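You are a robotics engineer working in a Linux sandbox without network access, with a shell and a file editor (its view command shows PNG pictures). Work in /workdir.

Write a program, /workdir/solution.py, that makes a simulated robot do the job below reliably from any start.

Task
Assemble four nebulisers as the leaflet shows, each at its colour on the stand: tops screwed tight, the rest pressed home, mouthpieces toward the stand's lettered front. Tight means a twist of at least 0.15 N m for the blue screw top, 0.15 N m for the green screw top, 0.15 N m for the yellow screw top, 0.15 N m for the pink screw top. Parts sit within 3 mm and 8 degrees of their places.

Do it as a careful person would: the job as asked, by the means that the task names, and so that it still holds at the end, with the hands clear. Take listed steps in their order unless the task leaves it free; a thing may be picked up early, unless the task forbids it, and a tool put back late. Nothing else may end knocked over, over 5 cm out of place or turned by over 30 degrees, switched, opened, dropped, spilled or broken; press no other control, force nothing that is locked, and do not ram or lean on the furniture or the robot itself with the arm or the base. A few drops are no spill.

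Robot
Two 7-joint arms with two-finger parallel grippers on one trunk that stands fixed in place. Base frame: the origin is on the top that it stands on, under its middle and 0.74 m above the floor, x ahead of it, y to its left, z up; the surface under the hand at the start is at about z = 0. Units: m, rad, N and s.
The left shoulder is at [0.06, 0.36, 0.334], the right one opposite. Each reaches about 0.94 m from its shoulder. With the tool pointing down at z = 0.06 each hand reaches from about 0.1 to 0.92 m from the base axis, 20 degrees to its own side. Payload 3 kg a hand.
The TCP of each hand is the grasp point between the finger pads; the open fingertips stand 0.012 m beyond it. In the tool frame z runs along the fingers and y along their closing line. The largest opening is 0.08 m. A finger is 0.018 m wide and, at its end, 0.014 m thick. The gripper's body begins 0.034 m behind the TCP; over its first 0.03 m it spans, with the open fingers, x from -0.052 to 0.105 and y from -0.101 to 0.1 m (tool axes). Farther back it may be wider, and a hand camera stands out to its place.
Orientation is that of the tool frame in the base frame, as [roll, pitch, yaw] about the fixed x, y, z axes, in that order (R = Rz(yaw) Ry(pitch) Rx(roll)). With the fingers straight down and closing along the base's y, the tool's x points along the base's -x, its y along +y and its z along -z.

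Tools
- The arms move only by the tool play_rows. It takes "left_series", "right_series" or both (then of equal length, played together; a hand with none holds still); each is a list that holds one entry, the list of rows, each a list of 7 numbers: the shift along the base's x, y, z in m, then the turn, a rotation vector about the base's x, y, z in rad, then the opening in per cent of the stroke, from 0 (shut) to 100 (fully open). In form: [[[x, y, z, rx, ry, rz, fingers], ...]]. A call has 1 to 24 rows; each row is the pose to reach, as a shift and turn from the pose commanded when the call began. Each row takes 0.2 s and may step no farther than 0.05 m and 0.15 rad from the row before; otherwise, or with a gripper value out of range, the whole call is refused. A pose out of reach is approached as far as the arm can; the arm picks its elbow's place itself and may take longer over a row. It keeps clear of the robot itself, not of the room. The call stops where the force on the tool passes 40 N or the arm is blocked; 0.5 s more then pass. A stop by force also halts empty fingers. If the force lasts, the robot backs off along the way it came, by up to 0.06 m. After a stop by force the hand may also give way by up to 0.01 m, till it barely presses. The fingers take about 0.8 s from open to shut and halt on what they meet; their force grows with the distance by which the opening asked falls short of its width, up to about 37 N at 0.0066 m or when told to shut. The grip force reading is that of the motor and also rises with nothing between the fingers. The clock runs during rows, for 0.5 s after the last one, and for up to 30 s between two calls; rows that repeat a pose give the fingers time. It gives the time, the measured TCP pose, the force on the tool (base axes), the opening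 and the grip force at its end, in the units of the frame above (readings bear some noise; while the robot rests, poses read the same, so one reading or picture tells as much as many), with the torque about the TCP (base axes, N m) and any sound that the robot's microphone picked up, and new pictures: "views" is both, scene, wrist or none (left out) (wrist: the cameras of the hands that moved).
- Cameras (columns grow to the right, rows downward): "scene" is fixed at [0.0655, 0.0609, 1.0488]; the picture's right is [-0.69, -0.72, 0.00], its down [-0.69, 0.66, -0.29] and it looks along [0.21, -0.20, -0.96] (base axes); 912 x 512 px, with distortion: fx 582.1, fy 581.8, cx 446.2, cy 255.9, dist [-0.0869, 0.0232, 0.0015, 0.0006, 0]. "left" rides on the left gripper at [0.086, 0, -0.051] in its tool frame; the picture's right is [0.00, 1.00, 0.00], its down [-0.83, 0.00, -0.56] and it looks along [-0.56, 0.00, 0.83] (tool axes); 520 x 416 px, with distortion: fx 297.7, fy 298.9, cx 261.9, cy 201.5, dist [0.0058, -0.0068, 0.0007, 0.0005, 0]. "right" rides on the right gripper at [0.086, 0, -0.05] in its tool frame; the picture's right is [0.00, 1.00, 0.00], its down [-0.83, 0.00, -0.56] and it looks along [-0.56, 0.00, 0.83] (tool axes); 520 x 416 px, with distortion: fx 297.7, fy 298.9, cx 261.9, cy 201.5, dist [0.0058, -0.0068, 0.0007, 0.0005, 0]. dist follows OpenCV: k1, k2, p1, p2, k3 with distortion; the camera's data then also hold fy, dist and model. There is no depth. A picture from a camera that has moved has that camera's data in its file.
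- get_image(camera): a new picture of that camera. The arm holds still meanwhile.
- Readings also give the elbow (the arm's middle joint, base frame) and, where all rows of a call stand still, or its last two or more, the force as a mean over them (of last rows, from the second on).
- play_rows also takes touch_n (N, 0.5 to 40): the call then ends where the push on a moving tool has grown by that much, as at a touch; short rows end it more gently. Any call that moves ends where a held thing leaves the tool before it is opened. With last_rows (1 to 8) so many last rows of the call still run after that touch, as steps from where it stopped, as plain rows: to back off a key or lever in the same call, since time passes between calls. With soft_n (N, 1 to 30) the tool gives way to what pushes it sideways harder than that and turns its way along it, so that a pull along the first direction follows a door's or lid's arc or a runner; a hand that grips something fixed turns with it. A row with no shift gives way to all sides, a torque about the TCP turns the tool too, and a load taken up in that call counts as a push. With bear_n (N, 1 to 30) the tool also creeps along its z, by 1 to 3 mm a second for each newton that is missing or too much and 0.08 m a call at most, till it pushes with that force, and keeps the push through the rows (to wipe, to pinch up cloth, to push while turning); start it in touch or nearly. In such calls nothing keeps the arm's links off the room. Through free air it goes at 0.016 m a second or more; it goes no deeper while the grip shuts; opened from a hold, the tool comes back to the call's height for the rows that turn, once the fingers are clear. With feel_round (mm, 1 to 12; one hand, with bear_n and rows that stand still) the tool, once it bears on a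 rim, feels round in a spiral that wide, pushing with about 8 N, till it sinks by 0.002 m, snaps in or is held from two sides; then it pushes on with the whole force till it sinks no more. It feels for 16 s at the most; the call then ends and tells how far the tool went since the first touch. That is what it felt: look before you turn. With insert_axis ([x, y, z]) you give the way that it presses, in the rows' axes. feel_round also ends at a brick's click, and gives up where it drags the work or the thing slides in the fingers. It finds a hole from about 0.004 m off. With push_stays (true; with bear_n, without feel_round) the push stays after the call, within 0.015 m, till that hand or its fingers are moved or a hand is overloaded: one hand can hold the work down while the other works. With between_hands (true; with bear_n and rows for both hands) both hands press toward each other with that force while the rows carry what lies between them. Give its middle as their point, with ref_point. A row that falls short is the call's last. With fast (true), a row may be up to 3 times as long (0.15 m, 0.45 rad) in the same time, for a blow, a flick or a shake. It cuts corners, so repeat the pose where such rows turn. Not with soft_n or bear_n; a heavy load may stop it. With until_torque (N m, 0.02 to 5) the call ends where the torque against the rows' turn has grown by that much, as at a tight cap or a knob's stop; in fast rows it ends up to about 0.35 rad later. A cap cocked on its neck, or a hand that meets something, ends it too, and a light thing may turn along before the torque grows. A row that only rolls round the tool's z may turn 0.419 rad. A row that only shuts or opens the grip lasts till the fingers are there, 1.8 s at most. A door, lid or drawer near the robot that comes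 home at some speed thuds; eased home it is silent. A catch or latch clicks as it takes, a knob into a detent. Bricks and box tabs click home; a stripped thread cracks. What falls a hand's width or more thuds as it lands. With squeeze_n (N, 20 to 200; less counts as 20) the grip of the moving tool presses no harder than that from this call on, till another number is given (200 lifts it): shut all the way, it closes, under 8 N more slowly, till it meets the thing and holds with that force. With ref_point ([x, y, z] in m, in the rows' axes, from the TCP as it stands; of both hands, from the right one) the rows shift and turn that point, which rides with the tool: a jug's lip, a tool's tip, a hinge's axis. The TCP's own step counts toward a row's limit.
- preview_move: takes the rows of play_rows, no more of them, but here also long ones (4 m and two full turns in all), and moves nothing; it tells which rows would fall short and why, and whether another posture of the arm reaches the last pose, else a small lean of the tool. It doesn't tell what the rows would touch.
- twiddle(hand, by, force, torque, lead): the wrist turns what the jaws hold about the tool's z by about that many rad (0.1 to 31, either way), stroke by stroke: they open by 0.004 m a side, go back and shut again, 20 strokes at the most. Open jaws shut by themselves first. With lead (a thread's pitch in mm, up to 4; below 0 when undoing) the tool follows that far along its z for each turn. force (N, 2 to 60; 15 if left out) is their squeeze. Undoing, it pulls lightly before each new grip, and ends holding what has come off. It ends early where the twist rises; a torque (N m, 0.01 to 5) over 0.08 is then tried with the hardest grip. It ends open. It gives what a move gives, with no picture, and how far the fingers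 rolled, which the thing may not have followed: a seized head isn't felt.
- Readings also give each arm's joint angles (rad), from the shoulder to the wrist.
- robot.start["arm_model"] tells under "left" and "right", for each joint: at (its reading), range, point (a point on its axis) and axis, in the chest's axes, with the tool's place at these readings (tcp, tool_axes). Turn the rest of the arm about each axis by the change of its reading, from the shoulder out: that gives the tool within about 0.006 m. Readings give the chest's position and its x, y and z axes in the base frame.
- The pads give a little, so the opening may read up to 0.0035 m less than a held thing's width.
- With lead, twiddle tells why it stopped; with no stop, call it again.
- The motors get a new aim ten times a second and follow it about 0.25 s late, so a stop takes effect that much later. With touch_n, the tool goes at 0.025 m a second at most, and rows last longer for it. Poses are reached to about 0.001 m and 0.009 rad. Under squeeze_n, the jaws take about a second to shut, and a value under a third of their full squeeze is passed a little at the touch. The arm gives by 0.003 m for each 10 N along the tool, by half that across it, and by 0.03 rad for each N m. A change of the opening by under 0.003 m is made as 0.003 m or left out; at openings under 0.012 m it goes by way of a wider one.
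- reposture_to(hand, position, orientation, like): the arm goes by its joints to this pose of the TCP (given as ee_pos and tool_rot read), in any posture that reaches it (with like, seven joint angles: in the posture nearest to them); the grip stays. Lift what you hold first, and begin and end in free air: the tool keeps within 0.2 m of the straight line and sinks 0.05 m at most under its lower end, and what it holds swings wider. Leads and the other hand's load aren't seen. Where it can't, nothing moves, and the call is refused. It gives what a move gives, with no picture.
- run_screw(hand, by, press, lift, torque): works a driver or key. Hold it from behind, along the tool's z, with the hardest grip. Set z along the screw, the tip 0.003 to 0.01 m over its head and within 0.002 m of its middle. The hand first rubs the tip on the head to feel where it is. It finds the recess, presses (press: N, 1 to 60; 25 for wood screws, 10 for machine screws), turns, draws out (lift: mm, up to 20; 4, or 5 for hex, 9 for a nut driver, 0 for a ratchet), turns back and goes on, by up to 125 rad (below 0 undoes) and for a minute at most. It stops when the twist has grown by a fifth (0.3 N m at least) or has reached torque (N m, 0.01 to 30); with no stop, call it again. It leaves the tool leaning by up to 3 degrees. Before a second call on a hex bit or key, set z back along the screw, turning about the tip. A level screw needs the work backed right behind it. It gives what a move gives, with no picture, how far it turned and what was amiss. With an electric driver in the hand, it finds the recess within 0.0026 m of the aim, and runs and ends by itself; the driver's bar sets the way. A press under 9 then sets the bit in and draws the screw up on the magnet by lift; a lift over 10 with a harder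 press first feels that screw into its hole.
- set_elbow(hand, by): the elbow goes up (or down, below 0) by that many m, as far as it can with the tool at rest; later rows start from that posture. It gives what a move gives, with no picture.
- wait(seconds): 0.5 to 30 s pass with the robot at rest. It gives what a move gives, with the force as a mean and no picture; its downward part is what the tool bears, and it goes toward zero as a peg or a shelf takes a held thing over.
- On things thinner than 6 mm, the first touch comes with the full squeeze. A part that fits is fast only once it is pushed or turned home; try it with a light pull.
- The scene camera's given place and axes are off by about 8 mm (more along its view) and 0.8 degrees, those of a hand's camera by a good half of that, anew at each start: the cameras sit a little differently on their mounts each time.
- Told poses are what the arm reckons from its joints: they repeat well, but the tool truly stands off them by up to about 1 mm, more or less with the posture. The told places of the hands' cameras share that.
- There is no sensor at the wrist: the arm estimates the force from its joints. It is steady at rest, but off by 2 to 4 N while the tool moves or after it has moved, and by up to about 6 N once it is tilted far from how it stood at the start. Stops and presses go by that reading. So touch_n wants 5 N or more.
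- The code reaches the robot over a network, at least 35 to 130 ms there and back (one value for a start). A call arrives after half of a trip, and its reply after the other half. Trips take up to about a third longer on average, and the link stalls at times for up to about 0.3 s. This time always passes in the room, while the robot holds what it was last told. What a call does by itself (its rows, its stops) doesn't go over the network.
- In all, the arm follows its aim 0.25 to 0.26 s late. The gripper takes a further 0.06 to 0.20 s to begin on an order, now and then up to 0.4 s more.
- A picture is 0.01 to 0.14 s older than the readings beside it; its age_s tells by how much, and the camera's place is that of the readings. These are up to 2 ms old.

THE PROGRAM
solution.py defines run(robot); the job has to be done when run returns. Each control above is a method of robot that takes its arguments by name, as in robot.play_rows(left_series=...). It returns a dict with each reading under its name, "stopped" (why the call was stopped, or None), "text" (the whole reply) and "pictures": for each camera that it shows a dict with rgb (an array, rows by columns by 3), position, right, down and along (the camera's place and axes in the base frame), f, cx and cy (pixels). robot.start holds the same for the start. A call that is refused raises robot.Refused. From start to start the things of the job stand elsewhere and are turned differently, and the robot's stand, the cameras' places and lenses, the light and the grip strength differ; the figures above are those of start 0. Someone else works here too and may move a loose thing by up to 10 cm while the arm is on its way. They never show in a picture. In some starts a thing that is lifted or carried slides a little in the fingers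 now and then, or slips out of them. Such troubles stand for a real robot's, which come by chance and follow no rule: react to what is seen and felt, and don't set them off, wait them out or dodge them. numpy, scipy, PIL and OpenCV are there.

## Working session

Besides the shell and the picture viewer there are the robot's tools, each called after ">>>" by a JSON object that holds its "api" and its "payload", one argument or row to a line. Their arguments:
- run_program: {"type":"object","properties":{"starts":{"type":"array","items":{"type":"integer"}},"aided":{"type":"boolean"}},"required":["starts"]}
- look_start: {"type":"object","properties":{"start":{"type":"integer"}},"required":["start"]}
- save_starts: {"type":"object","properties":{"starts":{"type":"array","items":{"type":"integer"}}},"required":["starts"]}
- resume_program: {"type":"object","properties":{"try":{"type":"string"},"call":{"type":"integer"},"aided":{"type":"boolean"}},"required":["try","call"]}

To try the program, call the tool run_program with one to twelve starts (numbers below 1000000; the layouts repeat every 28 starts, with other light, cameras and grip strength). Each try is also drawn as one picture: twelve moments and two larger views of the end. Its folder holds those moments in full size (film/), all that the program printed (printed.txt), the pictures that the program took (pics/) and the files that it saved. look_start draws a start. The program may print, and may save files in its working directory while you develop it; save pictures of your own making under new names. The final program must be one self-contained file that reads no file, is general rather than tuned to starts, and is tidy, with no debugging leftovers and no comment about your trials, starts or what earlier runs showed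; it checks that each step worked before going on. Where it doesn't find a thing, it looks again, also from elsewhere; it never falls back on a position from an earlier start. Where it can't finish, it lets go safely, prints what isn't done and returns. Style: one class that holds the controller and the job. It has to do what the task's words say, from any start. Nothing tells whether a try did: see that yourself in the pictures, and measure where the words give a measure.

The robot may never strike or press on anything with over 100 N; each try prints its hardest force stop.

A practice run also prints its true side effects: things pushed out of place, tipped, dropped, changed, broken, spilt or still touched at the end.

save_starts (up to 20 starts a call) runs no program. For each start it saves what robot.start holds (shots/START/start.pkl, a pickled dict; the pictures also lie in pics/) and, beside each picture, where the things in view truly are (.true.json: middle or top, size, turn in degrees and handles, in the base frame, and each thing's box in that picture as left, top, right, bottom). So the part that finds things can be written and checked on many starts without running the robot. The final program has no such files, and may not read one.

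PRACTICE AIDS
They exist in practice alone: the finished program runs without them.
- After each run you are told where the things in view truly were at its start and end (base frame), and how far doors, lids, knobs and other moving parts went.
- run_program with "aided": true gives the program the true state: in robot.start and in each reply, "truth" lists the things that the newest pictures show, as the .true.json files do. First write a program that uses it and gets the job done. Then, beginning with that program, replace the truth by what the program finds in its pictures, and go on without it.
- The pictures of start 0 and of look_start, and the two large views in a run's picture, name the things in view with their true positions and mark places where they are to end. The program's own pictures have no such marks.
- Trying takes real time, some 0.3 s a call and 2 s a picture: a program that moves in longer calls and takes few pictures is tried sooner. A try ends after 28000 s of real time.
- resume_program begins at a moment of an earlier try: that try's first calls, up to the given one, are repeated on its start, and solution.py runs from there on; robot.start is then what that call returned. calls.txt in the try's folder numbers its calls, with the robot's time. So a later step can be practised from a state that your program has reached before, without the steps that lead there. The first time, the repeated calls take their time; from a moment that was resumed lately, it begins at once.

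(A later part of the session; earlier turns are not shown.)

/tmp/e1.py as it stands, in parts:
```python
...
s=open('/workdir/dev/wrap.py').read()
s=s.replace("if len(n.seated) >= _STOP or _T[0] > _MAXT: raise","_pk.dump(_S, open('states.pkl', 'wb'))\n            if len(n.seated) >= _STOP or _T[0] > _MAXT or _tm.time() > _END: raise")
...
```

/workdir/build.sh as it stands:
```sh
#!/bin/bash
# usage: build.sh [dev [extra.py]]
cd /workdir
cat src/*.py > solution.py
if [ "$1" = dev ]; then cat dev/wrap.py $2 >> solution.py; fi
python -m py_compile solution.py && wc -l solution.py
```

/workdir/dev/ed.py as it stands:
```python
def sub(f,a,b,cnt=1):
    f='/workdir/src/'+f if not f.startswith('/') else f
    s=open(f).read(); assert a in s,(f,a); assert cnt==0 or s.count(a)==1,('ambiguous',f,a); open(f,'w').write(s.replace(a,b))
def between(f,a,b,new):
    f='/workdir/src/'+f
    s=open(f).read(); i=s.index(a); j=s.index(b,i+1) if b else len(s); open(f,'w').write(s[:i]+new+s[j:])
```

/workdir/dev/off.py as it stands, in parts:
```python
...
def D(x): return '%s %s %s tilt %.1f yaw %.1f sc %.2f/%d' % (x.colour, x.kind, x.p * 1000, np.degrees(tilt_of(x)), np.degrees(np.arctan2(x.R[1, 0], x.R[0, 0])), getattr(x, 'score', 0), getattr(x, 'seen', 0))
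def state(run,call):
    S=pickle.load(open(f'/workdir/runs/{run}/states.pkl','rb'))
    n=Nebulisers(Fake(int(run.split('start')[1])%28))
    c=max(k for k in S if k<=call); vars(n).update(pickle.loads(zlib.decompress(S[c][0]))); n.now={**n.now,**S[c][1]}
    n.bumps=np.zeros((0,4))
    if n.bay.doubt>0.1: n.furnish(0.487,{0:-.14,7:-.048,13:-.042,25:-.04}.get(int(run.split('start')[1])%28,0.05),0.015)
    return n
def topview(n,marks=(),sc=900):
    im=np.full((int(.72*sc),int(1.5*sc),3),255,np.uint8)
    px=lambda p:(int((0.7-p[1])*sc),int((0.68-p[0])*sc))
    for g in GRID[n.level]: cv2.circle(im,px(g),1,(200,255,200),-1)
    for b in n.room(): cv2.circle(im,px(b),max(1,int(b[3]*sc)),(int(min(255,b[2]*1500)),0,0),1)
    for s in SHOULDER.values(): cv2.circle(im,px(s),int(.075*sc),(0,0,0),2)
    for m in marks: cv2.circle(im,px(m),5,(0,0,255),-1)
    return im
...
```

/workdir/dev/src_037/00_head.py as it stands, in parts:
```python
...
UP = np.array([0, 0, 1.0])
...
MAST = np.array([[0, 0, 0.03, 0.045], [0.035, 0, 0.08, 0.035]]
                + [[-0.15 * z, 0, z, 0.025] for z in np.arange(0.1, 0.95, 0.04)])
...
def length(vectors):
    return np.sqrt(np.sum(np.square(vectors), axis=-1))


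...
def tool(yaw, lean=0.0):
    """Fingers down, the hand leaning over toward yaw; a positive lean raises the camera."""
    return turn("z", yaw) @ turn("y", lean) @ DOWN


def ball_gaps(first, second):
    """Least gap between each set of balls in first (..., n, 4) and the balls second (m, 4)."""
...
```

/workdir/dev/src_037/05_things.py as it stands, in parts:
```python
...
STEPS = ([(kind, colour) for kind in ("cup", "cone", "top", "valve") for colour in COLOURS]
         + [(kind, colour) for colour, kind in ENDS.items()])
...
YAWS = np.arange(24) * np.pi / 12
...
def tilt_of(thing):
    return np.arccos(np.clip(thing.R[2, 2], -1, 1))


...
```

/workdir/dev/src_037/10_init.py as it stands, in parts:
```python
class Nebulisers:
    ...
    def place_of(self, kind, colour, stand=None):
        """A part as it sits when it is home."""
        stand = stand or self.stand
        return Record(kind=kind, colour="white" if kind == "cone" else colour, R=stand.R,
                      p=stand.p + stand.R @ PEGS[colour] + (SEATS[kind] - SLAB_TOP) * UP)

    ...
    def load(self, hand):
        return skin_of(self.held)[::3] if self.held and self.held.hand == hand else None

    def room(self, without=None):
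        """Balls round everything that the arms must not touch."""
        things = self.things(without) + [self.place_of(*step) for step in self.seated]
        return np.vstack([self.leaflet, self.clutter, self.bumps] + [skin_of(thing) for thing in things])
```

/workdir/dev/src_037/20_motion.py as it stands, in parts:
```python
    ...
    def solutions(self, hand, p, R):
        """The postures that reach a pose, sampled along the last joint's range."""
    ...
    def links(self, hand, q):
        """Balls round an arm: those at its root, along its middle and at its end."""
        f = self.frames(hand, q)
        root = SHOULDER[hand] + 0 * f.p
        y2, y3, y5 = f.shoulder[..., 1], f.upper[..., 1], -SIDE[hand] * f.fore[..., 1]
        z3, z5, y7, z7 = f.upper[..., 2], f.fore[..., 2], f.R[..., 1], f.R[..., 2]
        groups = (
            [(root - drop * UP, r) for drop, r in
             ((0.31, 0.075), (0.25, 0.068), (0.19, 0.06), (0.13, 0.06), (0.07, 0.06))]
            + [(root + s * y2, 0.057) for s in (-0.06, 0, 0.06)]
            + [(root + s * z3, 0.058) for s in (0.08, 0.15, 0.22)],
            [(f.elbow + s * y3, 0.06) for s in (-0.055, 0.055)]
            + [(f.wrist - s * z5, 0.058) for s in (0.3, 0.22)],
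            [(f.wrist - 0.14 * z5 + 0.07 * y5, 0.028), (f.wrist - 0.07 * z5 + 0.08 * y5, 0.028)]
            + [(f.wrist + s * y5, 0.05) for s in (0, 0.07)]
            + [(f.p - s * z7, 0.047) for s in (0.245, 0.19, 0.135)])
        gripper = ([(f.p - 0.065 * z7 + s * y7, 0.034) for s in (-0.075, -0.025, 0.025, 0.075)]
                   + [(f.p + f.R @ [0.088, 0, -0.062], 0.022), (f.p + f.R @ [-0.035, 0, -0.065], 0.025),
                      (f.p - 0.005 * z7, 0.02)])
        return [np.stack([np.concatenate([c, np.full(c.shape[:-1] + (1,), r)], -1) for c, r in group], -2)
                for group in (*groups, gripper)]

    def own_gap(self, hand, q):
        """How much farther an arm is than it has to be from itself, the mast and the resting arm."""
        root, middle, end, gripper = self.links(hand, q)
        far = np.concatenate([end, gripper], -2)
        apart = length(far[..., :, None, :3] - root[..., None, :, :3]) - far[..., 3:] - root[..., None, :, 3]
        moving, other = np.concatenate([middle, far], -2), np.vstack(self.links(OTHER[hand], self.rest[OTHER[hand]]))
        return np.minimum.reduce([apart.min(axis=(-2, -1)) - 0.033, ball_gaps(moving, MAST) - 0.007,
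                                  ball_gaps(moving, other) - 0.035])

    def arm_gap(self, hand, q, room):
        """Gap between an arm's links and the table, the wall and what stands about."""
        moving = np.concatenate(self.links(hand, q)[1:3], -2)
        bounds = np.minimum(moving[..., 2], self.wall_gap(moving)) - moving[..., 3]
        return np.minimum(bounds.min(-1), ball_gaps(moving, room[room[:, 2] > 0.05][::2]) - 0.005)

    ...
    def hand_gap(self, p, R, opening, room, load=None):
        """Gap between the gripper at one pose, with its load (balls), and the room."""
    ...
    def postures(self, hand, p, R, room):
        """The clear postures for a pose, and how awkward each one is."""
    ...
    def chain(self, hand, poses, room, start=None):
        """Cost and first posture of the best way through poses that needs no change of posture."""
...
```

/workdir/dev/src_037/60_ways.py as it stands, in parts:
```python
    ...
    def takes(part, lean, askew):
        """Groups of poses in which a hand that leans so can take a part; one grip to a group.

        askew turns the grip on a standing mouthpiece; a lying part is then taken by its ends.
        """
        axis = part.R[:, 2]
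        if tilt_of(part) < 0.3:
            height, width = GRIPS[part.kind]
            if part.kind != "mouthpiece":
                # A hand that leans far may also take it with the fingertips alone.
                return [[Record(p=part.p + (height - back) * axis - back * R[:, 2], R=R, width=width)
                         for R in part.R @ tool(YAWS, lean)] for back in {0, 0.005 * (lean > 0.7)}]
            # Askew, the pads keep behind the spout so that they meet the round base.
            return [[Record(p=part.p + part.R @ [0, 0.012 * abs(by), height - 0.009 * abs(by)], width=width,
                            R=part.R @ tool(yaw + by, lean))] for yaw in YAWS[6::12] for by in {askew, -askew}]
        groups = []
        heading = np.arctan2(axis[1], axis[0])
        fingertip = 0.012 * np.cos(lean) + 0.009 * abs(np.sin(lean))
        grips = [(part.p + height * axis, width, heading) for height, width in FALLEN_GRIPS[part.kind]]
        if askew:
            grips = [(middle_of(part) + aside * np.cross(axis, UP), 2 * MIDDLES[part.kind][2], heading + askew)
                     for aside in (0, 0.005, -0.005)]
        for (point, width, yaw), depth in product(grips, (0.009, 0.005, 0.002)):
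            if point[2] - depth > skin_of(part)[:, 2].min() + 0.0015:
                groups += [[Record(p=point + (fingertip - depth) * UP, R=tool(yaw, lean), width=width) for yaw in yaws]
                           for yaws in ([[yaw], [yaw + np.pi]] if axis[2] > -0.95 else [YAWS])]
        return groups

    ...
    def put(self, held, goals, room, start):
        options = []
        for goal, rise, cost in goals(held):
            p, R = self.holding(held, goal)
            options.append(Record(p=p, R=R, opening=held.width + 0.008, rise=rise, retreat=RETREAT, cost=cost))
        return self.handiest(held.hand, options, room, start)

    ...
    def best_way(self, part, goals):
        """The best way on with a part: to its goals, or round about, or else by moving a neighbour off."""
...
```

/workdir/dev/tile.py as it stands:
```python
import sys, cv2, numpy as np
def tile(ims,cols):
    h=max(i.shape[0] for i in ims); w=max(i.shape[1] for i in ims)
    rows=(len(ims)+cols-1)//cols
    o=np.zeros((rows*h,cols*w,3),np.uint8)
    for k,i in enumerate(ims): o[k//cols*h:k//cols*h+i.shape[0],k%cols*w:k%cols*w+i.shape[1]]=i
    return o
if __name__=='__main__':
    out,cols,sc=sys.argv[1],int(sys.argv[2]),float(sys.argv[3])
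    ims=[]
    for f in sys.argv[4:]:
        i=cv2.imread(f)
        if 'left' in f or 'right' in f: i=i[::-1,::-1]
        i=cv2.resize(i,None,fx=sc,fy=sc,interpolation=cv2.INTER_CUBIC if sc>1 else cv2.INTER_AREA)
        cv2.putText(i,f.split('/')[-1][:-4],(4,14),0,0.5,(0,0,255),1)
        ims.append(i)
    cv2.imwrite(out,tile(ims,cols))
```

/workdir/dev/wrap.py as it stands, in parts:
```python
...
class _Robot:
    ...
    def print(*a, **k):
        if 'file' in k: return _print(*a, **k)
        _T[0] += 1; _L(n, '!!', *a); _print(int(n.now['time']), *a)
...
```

```bash
cd /workdir && cat > /tmp/ed2.py <<'E'
exec(open('/workdir/dev/ed.py').read())
sub('20_motion.py','''                      (f.p - 0.005 * z7, 0.02)])''','''                      (f.p - 0.04 * z7, 0.036), (f.p - 0.005 * z7, 0.02)])''')
sub('20_motion.py','''"""Balls round an arm: those at its root, along its middle and at its end."""''','''"""Balls round an arm's root, its middle, its end and its gripper; the last one holds the fingertips."""''')
sub('20_motion.py','''        return np.minimum.reduce([apart.min(axis=(-2, -1)) - 0.033, ball_gaps(moving, MAST) - 0.007,
                                  ball_gaps(moving, other) - 0.035])''','''        return np.minimum.reduce([apart[..., :-1, :].min(axis=(-2, -1)) - 0.033, ball_gaps(moving, MAST) - 0.007,
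                                  ball_gaps(moving, other) - 0.035])''')
sub('60_ways.py','''for back in {0, 0.005 * (lean > 0.7)}]''','''for back in {0, 0.005 * (lean > 0.7), 0.008 * (lean > 1)}]''')
E
python /tmp/ed2.py; cat > /tmp/b.py <<'E'
exec(open('/workdir/dev/off.py').read())
def dw(x):
    if not x: return x
    return 'way %s %s(%d) %s lean %.2f cost %.1f+%.1f take %s put %s %s' % (x.part.colour, x.part.kind, np.degrees(tilt_of(x.part)), x.held.hand, x.held.lean, x.take.cost, x.put.cost, x.take.p * 1000, x.put.p * 1000, x.goals.func.__name__[:4])
for run,c in (('037_start31',260),('033_start49',426),('033_start38',395),('033_start34',240)):
    n=state(run,c); n.shunned=[]
    kind,colour=STEPS[len(n.seated)]
    place=n.place_of(kind,colour)
    part=min((p for p in n.parts if (p.kind,p.colour)==(kind,place.colour)),key=lambda p: length(p.p-place.p)+tilt_of(p))
    t=time.time(); w=n.best_way(part, partial(n.seat_goals, kind, colour))
    print(run,kind,colour,D(part),'\n   ',dw(w),'%.0fs'%(time.time()-t))
    if w:
        q,_=n.postures(w.held.hand,w.take.p,w.take.R,n.room()); print('    own',n.own_gap(w.held.hand,q).max()*1000, 'hand gap',1000*n.hand_gap(w.take.p,w.take.R,w.take.opening,n.room()), 'yaw',np.arctan2(-w.take.R[1,2],-w.take.R[0,2]))
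E
python /tmp/b.py
```

```text
037_start31 cone blue white cone [  97.01 -458.4     3.  ] tilt 0.0 yaw 0.0 sc 0.77/130 
    None 15s
033_start49 cone pink white cone [ 188.75 -366.13    3.  ] tilt 0.0 yaw 0.0 sc 0.81/204 
    way white cone(0) right lean 1.05 cost 9.2+3.0 take [ 195.45 -364.33   36.98] put [162.    18.94  33.98] tabl 11s
    own 28.197912320868284 hand gap 4.9921457102522195 yaw 0.2617993877991494
033_start38 cone yellow white cone [ 178.04 -316.64    3.  ] tilt 0.0 yaw -0.0 sc 0.86/172 
    way white cone(0) left lean 0.90 cost 12.2+1.7 take [ 180.81 -313.87   39.11] put [306.   543.92  36.11] tabl 13s
    own 4.145313519945154 hand gap 5.353196256846439 yaw 0.7853981633974483
033_start34 cone blue white cone [ 190.31 -431.48    3.  ] tilt 0.0 yaw -0.0 sc 0.80/163 
    way white cone(0) right lean 0.75 cost 8.3+1.0 take [ 193.6  -432.36   39.66] put [164.95  61.7   36.66] tabl 7s
    own 15.523661459166727 hand gap 4.89760592939629 yaw -0.2617993877991502
```

```bash
cd /workdir && cat > /tmp/c.py <<'E'
exec(open('/workdir/dev/off.py').read())
n=state('037_start31',260); n.shunned=[]
part=min(n.parts,key=lambda p: length(p.p-[.097,-.459,0]))
room=n.room()
for lean in (0.75,0.9,1.05):
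  for gi,group in enumerate(n.takes(part,lean,0)):
    for t in group:
        yaw=np.arctan2(-t.R[1,2],-t.R[0,2])
        if abs(yaw+1.213)>0.7: continue
        q=n.solutions('right',t.p,t.R)
        own=n.own_gap('right',q) if len(q) else np.array([-1]); arm=n.arm_gap('right',q,room) if len(q) else np.array([-1])
        out=[]
        for rise in (0.035,0.07):
            qq=n.solutions('right',t.p+rise*UP,t.R); out.append(round(1000*n.own_gap('right',qq).max(),1) if len(qq) else None)
        print(lean,gi,'yaw %.2f'%yaw,t.p*1000,'hand %.1f'%(1000*n.hand_gap(t.p,t.R,0.025,room)),'own %.1f'%(1000*own.max()),'arm %.1f'%(1000*arm[own>min(0.002,own.max()-1e-6)].max()),len(q),out, n.chain('right',[(t.p+s*0.07*UP,t.R) for s in (1,.5,0)],room)[0])
cv2.imwrite('dev/a.png',topview(n,[part.p]))
E
python /tmp/c.py
```

```text
0.75 0 yaw -1.83 [  97.01 -458.4    41.  ] hand 5.5 own -26.9 arm 92.8 10 [np.float64(-24.0), None] inf
0.75 0 yaw -1.57 [  97.01 -458.4    41.  ] hand 5.4 own -30.2 arm 92.8 16 [np.float64(-27.2), np.float64(-29.3)] inf
0.75 0 yaw -1.31 [  97.01 -458.4    41.  ] hand 5.5 own -31.8 arm 92.8 18 [np.float64(-28.8), np.float64(-31.0)] inf
0.75 0 yaw -1.05 [  97.01 -458.4    41.  ] hand 5.5 own -31.6 arm 92.8 20 [np.float64(-28.6), np.float64(-30.7)] inf
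0.75 0 yaw -0.79 [  97.01 -458.4    41.  ] hand 5.4 own -29.5 arm 92.8 17 [np.float64(-26.6), np.float64(-28.6)] inf
0.75 0 yaw -0.52 [  97.01 -458.4    41.  ] hand 5.5 own -25.8 arm 92.8 10 [np.float64(-49.0), None] inf
0.75 1 yaw -1.83 [  96.13 -461.69   39.66] hand 5.5 own -24.4 arm 91.4 11 [np.float64(-21.3), np.float64(-23.8)] inf
0.75 1 yaw -1.57 [  97.01 -461.81   39.66] hand 5.4 own -27.1 arm 91.4 17 [np.float64(-23.9), np.float64(-26.5)] inf
0.75 1 yaw -1.31 [  97.89 -461.69   39.66] hand 5.5 own -28.5 arm 91.4 20 [np.float64(-25.2), np.float64(-27.8)] inf
0.75 1 yaw -1.05 [  98.72 -461.35   39.66] hand 5.5 own -28.3 arm 91.4 25 [np.float64(-25.0), np.float64(-27.6)] inf
0.75 1 yaw -0.79 [  99.42 -460.81   39.66] hand 5.4 own -26.6 arm 91.4 19 [np.float64(-23.4), np.float64(-25.9)] inf
0.75 1 yaw -0.52 [  99.96 -460.1    39.66] hand 5.5 own -23.6 arm 91.4 14 [np.float64(-45.9), np.float64(-45.6)] inf
0.9 0 yaw -1.83 [  97.01 -458.4    41.  ] hand 5.5 own -14.7 arm 77.9 50 [np.float64(-12.7), np.float64(-13.8)] inf
0.9 0 yaw -1.57 [  97.01 -458.4    41.  ] hand 5.4 own -15.5 arm 77.9 52 [np.float64(-13.5), np.float64(-14.5)] inf
0.9 0 yaw -1.31 [  97.01 -458.4    41.  ] hand 5.5 own -15.9 arm 77.9 56 [np.float64(-13.9), np.float64(-14.9)] inf
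0.9 0 yaw -1.05 [  97.01 -458.4    41.  ] hand 5.5 own -15.8 arm 77.9 56 [np.float64(-13.8), np.float64(-14.9)] inf
0.9 0 yaw -0.79 [  97.01 -458.4    41.  ] hand 5.4 own -15.3 arm 77.9 59 [np.float64(-13.3), np.float64(-14.4)] inf
0.9 0 yaw -0.52 [  97.01 -458.4    41.  ] hand 5.5 own -14.4 arm 77.9 56 [np.float64(-12.5), np.float64(-13.5)] inf
0.9 1 yaw -1.83 [  96.   -462.18   39.11] hand 5.5 own -11.6 arm 76.0 50 [np.float64(-9.3), np.float64(-10.9)] inf
0.9 1 yaw -1.57 [  97.01 -462.32   39.11] hand 5.4 own -11.9 arm 76.0 51 [np.float64(-9.5), np.float64(-11.2)] inf
0.9 1 yaw -1.31 [  98.02 -462.18   39.11] hand 5.5 own -12.0 arm 76.0 53 [np.float64(-9.7), np.float64(-11.3)] inf
0.9 1 yaw -1.05 [  98.97 -461.79   39.11] hand 5.5 own -12.0 arm 76.0 57 [np.float64(-9.6), np.float64(-11.3)] inf
0.9 1 yaw -0.79 [  99.78 -461.17   39.11] hand 5.4 own -11.9 arm 76.0 58 [np.float64(-9.5), np.float64(-11.1)] inf
0.9 1 yaw -0.52 [ 100.4  -460.36   39.11] hand 4.2 own -11.5 arm 76.0 58 [np.float64(-9.2), np.float64(-10.8)] inf
1.05 0 yaw -1.83 [  97.01 -458.4    41.  ] hand 0.9 own -4.2 arm 61.2 51 [np.float64(-1.6), np.float64(-0.7)] inf
1.05 0 yaw -1.57 [  97.01 -458.4    41.  ] hand 4.0 own -1.0 arm 61.2 52 [np.float64(1.4), np.float64(0.4)] inf
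1.05 0 yaw -1.31 [  97.01 -458.4    41.  ] hand 2.7 own 0.2 arm 61.2 55 [np.float64(1.9), np.float64(1.0)] inf
1.05 0 yaw -1.05 [  97.01 -458.4    41.  ] hand 0.9 own 0.1 arm 61.2 60 [np.float64(1.9), np.float64(0.9)] inf
1.05 0 yaw -0.79 [  97.01 -458.4    41.  ] hand -1.1 own -1.7 arm 61.2 62 [np.float64(1.0), np.float64(0.2)] inf
1.05 0 yaw -0.52 [  97.01 -458.4    41.  ] hand -1.4 own -5.2 arm 61.2 61 [np.float64(-2.7), np.float64(-1.1)] inf
1.05 1 yaw -1.83 [  95.22 -465.1    36.98] hand -2.9 own 0.9 arm 57.2 51 [np.float64(4.3), np.float64(4.7)] inf
1.05 1 yaw -1.57 [  97.01 -465.34   36.98] hand -2.9 own 4.5 arm 57.2 52 [np.float64(8.1), np.float64(6.6)] 4.117972469968266
1.05 1 yaw -1.31 [  98.81 -465.1    36.98] hand -2.7 own 6.3 arm 57.2 55 [np.float64(9.5), np.float64(7.4)] 3.7706541635122215
1.05 1 yaw -1.05 [ 100.48 -464.41   36.98] hand -3.1 own 6.0 arm 57.2 57 [np.float64(9.4), np.float64(7.3)] 3.602974725773581
1.05 1 yaw -0.79 [ 101.92 -463.31   36.98] hand -5.3 own 3.8 arm 57.2 60 [np.float64(7.3), np.float64(6.2)] 4.220994080003314
1.05 1 yaw -0.52 [ 103.02 -461.87   36.98] hand -7.0 own -0.4 arm 57.2 61 [np.float64(3.1), np.float64(4.1)] inf
1.05 2 yaw -1.83 [  95.89 -462.59   38.49] hand -1.6 own -1.1 arm 58.7 52 [np.float64(2.1), np.float64(2.7)] inf
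1.05 2 yaw -1.57 [  97.01 -462.74   38.49] hand -0.3 own 2.4 arm 58.7 52 [np.float64(5.6), np.float64(4.2)] 5.014379022760538
1.05 2 yaw -1.31 [  98.13 -462.59   38.49] hand -1.5 own 4.1 arm 58.7 55 [np.float64(6.7), np.float64(5.0)] 4.917404079792025
1.05 2 yaw -1.05 [  99.18 -462.16   38.49] hand -1.6 own 3.8 arm 58.7 57 [np.float64(6.6), np.float64(4.9)] 4.606544721975347
1.05 2 yaw -0.79 [ 100.08 -461.47   38.49] hand -2.7 own 1.7 arm 58.7 60 [np.float64(4.9), np.float64(3.9)] inf
1.05 2 yaw -0.52 [ 100.77 -460.57   38.49] hand -4.4 own -2.2 arm 58.7 61 [np.float64(0.9), np.float64(2.1)] inf
```

View /workdir/dev/a.png

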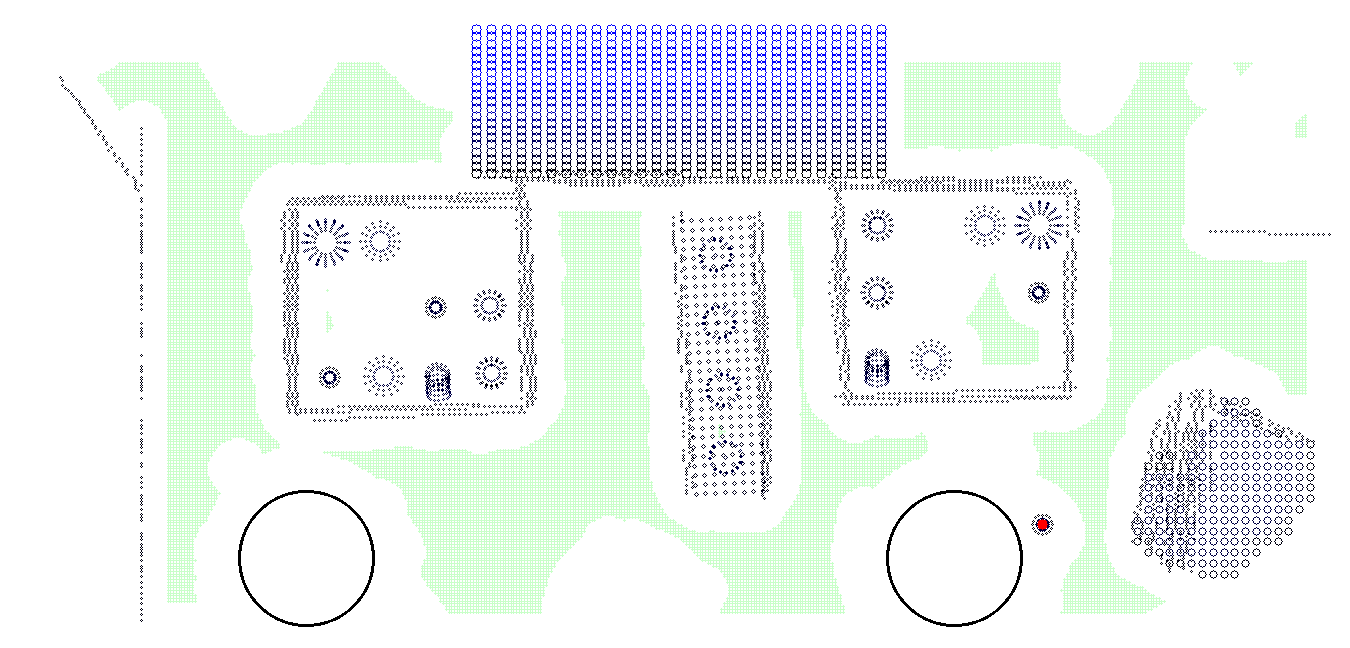

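```bash
cd /workdir && cat > /tmp/ed2.py <<'E'
exec(open('/workdir/dev/ed.py').read())
sub('60_ways.py','''                return [[Record(p=part.p + (height - back) * axis - back * R[:, 2], R=R, width=width)
                         for R in part.R @ tool(YAWS, lean)] for back in {0, 0.005 * (lean > 0.7), 0.008 * (lean > 1)}]''','''                holds = [(0, 0)] + [(0.005, 0.005)] * (lean > 0.7) + [(0.002, 0.007)] * (lean > 1)
                return [[Record(p=part.p + (height - lower) * axis - back * R[:, 2], R=R, width=width)
                         for R in part.R @ tool(YAWS, lean)] for lower, back in holds]''')
E
python /tmp/ed2.py; python /tmp/c.py | grep "^1.05 2"; python /tmp/b.py; python - <<'E'
import json,glob
for f in sorted(glob.glob('/workdir/shots/3/pics/*.true.json')):
    j=json.load(open(f)); 
    L=j if isinstance(j,list) else j.get('things',j)
    print(f,[(t['name'],t.get('centre')) for t in L if 'cone' in t['name']])
E
```

```text
1.05 2 yaw -1.83 [  95.44 -464.27   42.48] hand 2.4 own 1.5 arm 62.7 51 [np.float64(3.9), np.float64(4.6)] inf
1.05 2 yaw -1.57 [  97.01 -464.47   42.48] hand 2.6 own 5.0 arm 62.7 52 [np.float64(6.8), np.float64(6.3)] 4.757369938821986
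1.05 2 yaw -1.31 [  98.58 -464.27   42.48] hand 2.4 own 6.3 arm 62.7 57 [np.float64(7.7), np.float64(7.1)] 4.411071038513436
1.05 2 yaw -1.05 [ 100.05 -463.66   42.48] hand 2.4 own 6.1 arm 62.7 60 [np.float64(7.5), np.float64(7.0)] 4.485633679648887
1.05 2 yaw -0.79 [ 101.3  -462.69   42.48] hand -0.1 own 4.3 arm 62.7 62 [np.float64(6.5), np.float64(6.0)] 4.401096978775418
1.05 2 yaw -0.52 [ 102.27 -461.44   42.48] hand -1.8 own 0.3 arm 62.7 60 [np.float64(2.7), np.float64(4.0)] inf
037_start31 cone blue white cone [  97.01 -458.4     3.  ] tilt 0.0 yaw 0.0 sc 0.77/130 
    way white cone(0) right lean 1.05 cost 14.4+1.1 take [  98.58 -464.27   42.48] put [192.07  36.    39.48] tabl 7s
    own 6.261992056425719 hand gap 2.384148504038045 yaw -1.3089969389957476
033_start49 cone pink white cone [ 188.75 -366.13    3.  ] tilt 0.0 yaw 0.0 sc 0.81/204 
    way white cone(0) right lean 1.05 cost 9.3+3.2 take [ 192.94 -365.01   38.49] put [162.    16.34  35.49] tabl 11s
    own 26.013573177634573 hand gap 4.425612840168198 yaw 0.2617993877991494
033_start38 cone yellow white cone [ 178.04 -316.64    3.  ] tilt 0.0 yaw -0.0 sc 0.86/172 
    way white cone(0) left lean 1.05 cost 12.0+1.8 take [ 182.33 -312.35   42.48] put [306.   546.07  39.48] tabl 12s
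    own 6.8862546150699195 hand gap 5.353196256846458 yaw 0.7853981633974483
033_start34 cone blue white cone [ 190.31 -431.48    3.  ] tilt 0.0 yaw -0.0 sc 0.80/163 
    way white cone(0) right lean 0.75 cost 8.3+1.0 take [ 193.6  -432.36   39.66] put [164.95  61.7   36.66] tabl 7s
    own 15.523661459166727 hand gap 4.89760592939629 yaw -0.2617993877991502
/workdir/shots/3/pics/000_left.true.json [('jet cone', [0.26, 0.334, 0.023]), ('jet cone', [0.355, -0.455, 0.023]), ('jet cone', [0.338, 0.216, 0.023])]
/workdir/shots/3/pics/000_right.true.json [('jet cone', [0.26, 0.334, 0.023]), ('jet cone', [0.355, -0.455, 0.023]), ('jet cone', [0.338, 0.216, 0.023])]
/workdir/shots/3/pics/000_scene.true.json [('jet cone', [0.26, 0.334, 0.023]), ('jet cone', [0.355, -0.455, 0.023]), ('jet cone', [0.338, 0.216, 0.023])]
```

```bash
cd /workdir && echo "_MAXT = 8" > /tmp/e.py; ./build.sh dev /tmp/e.py
```

```text
1796 solution.py
```

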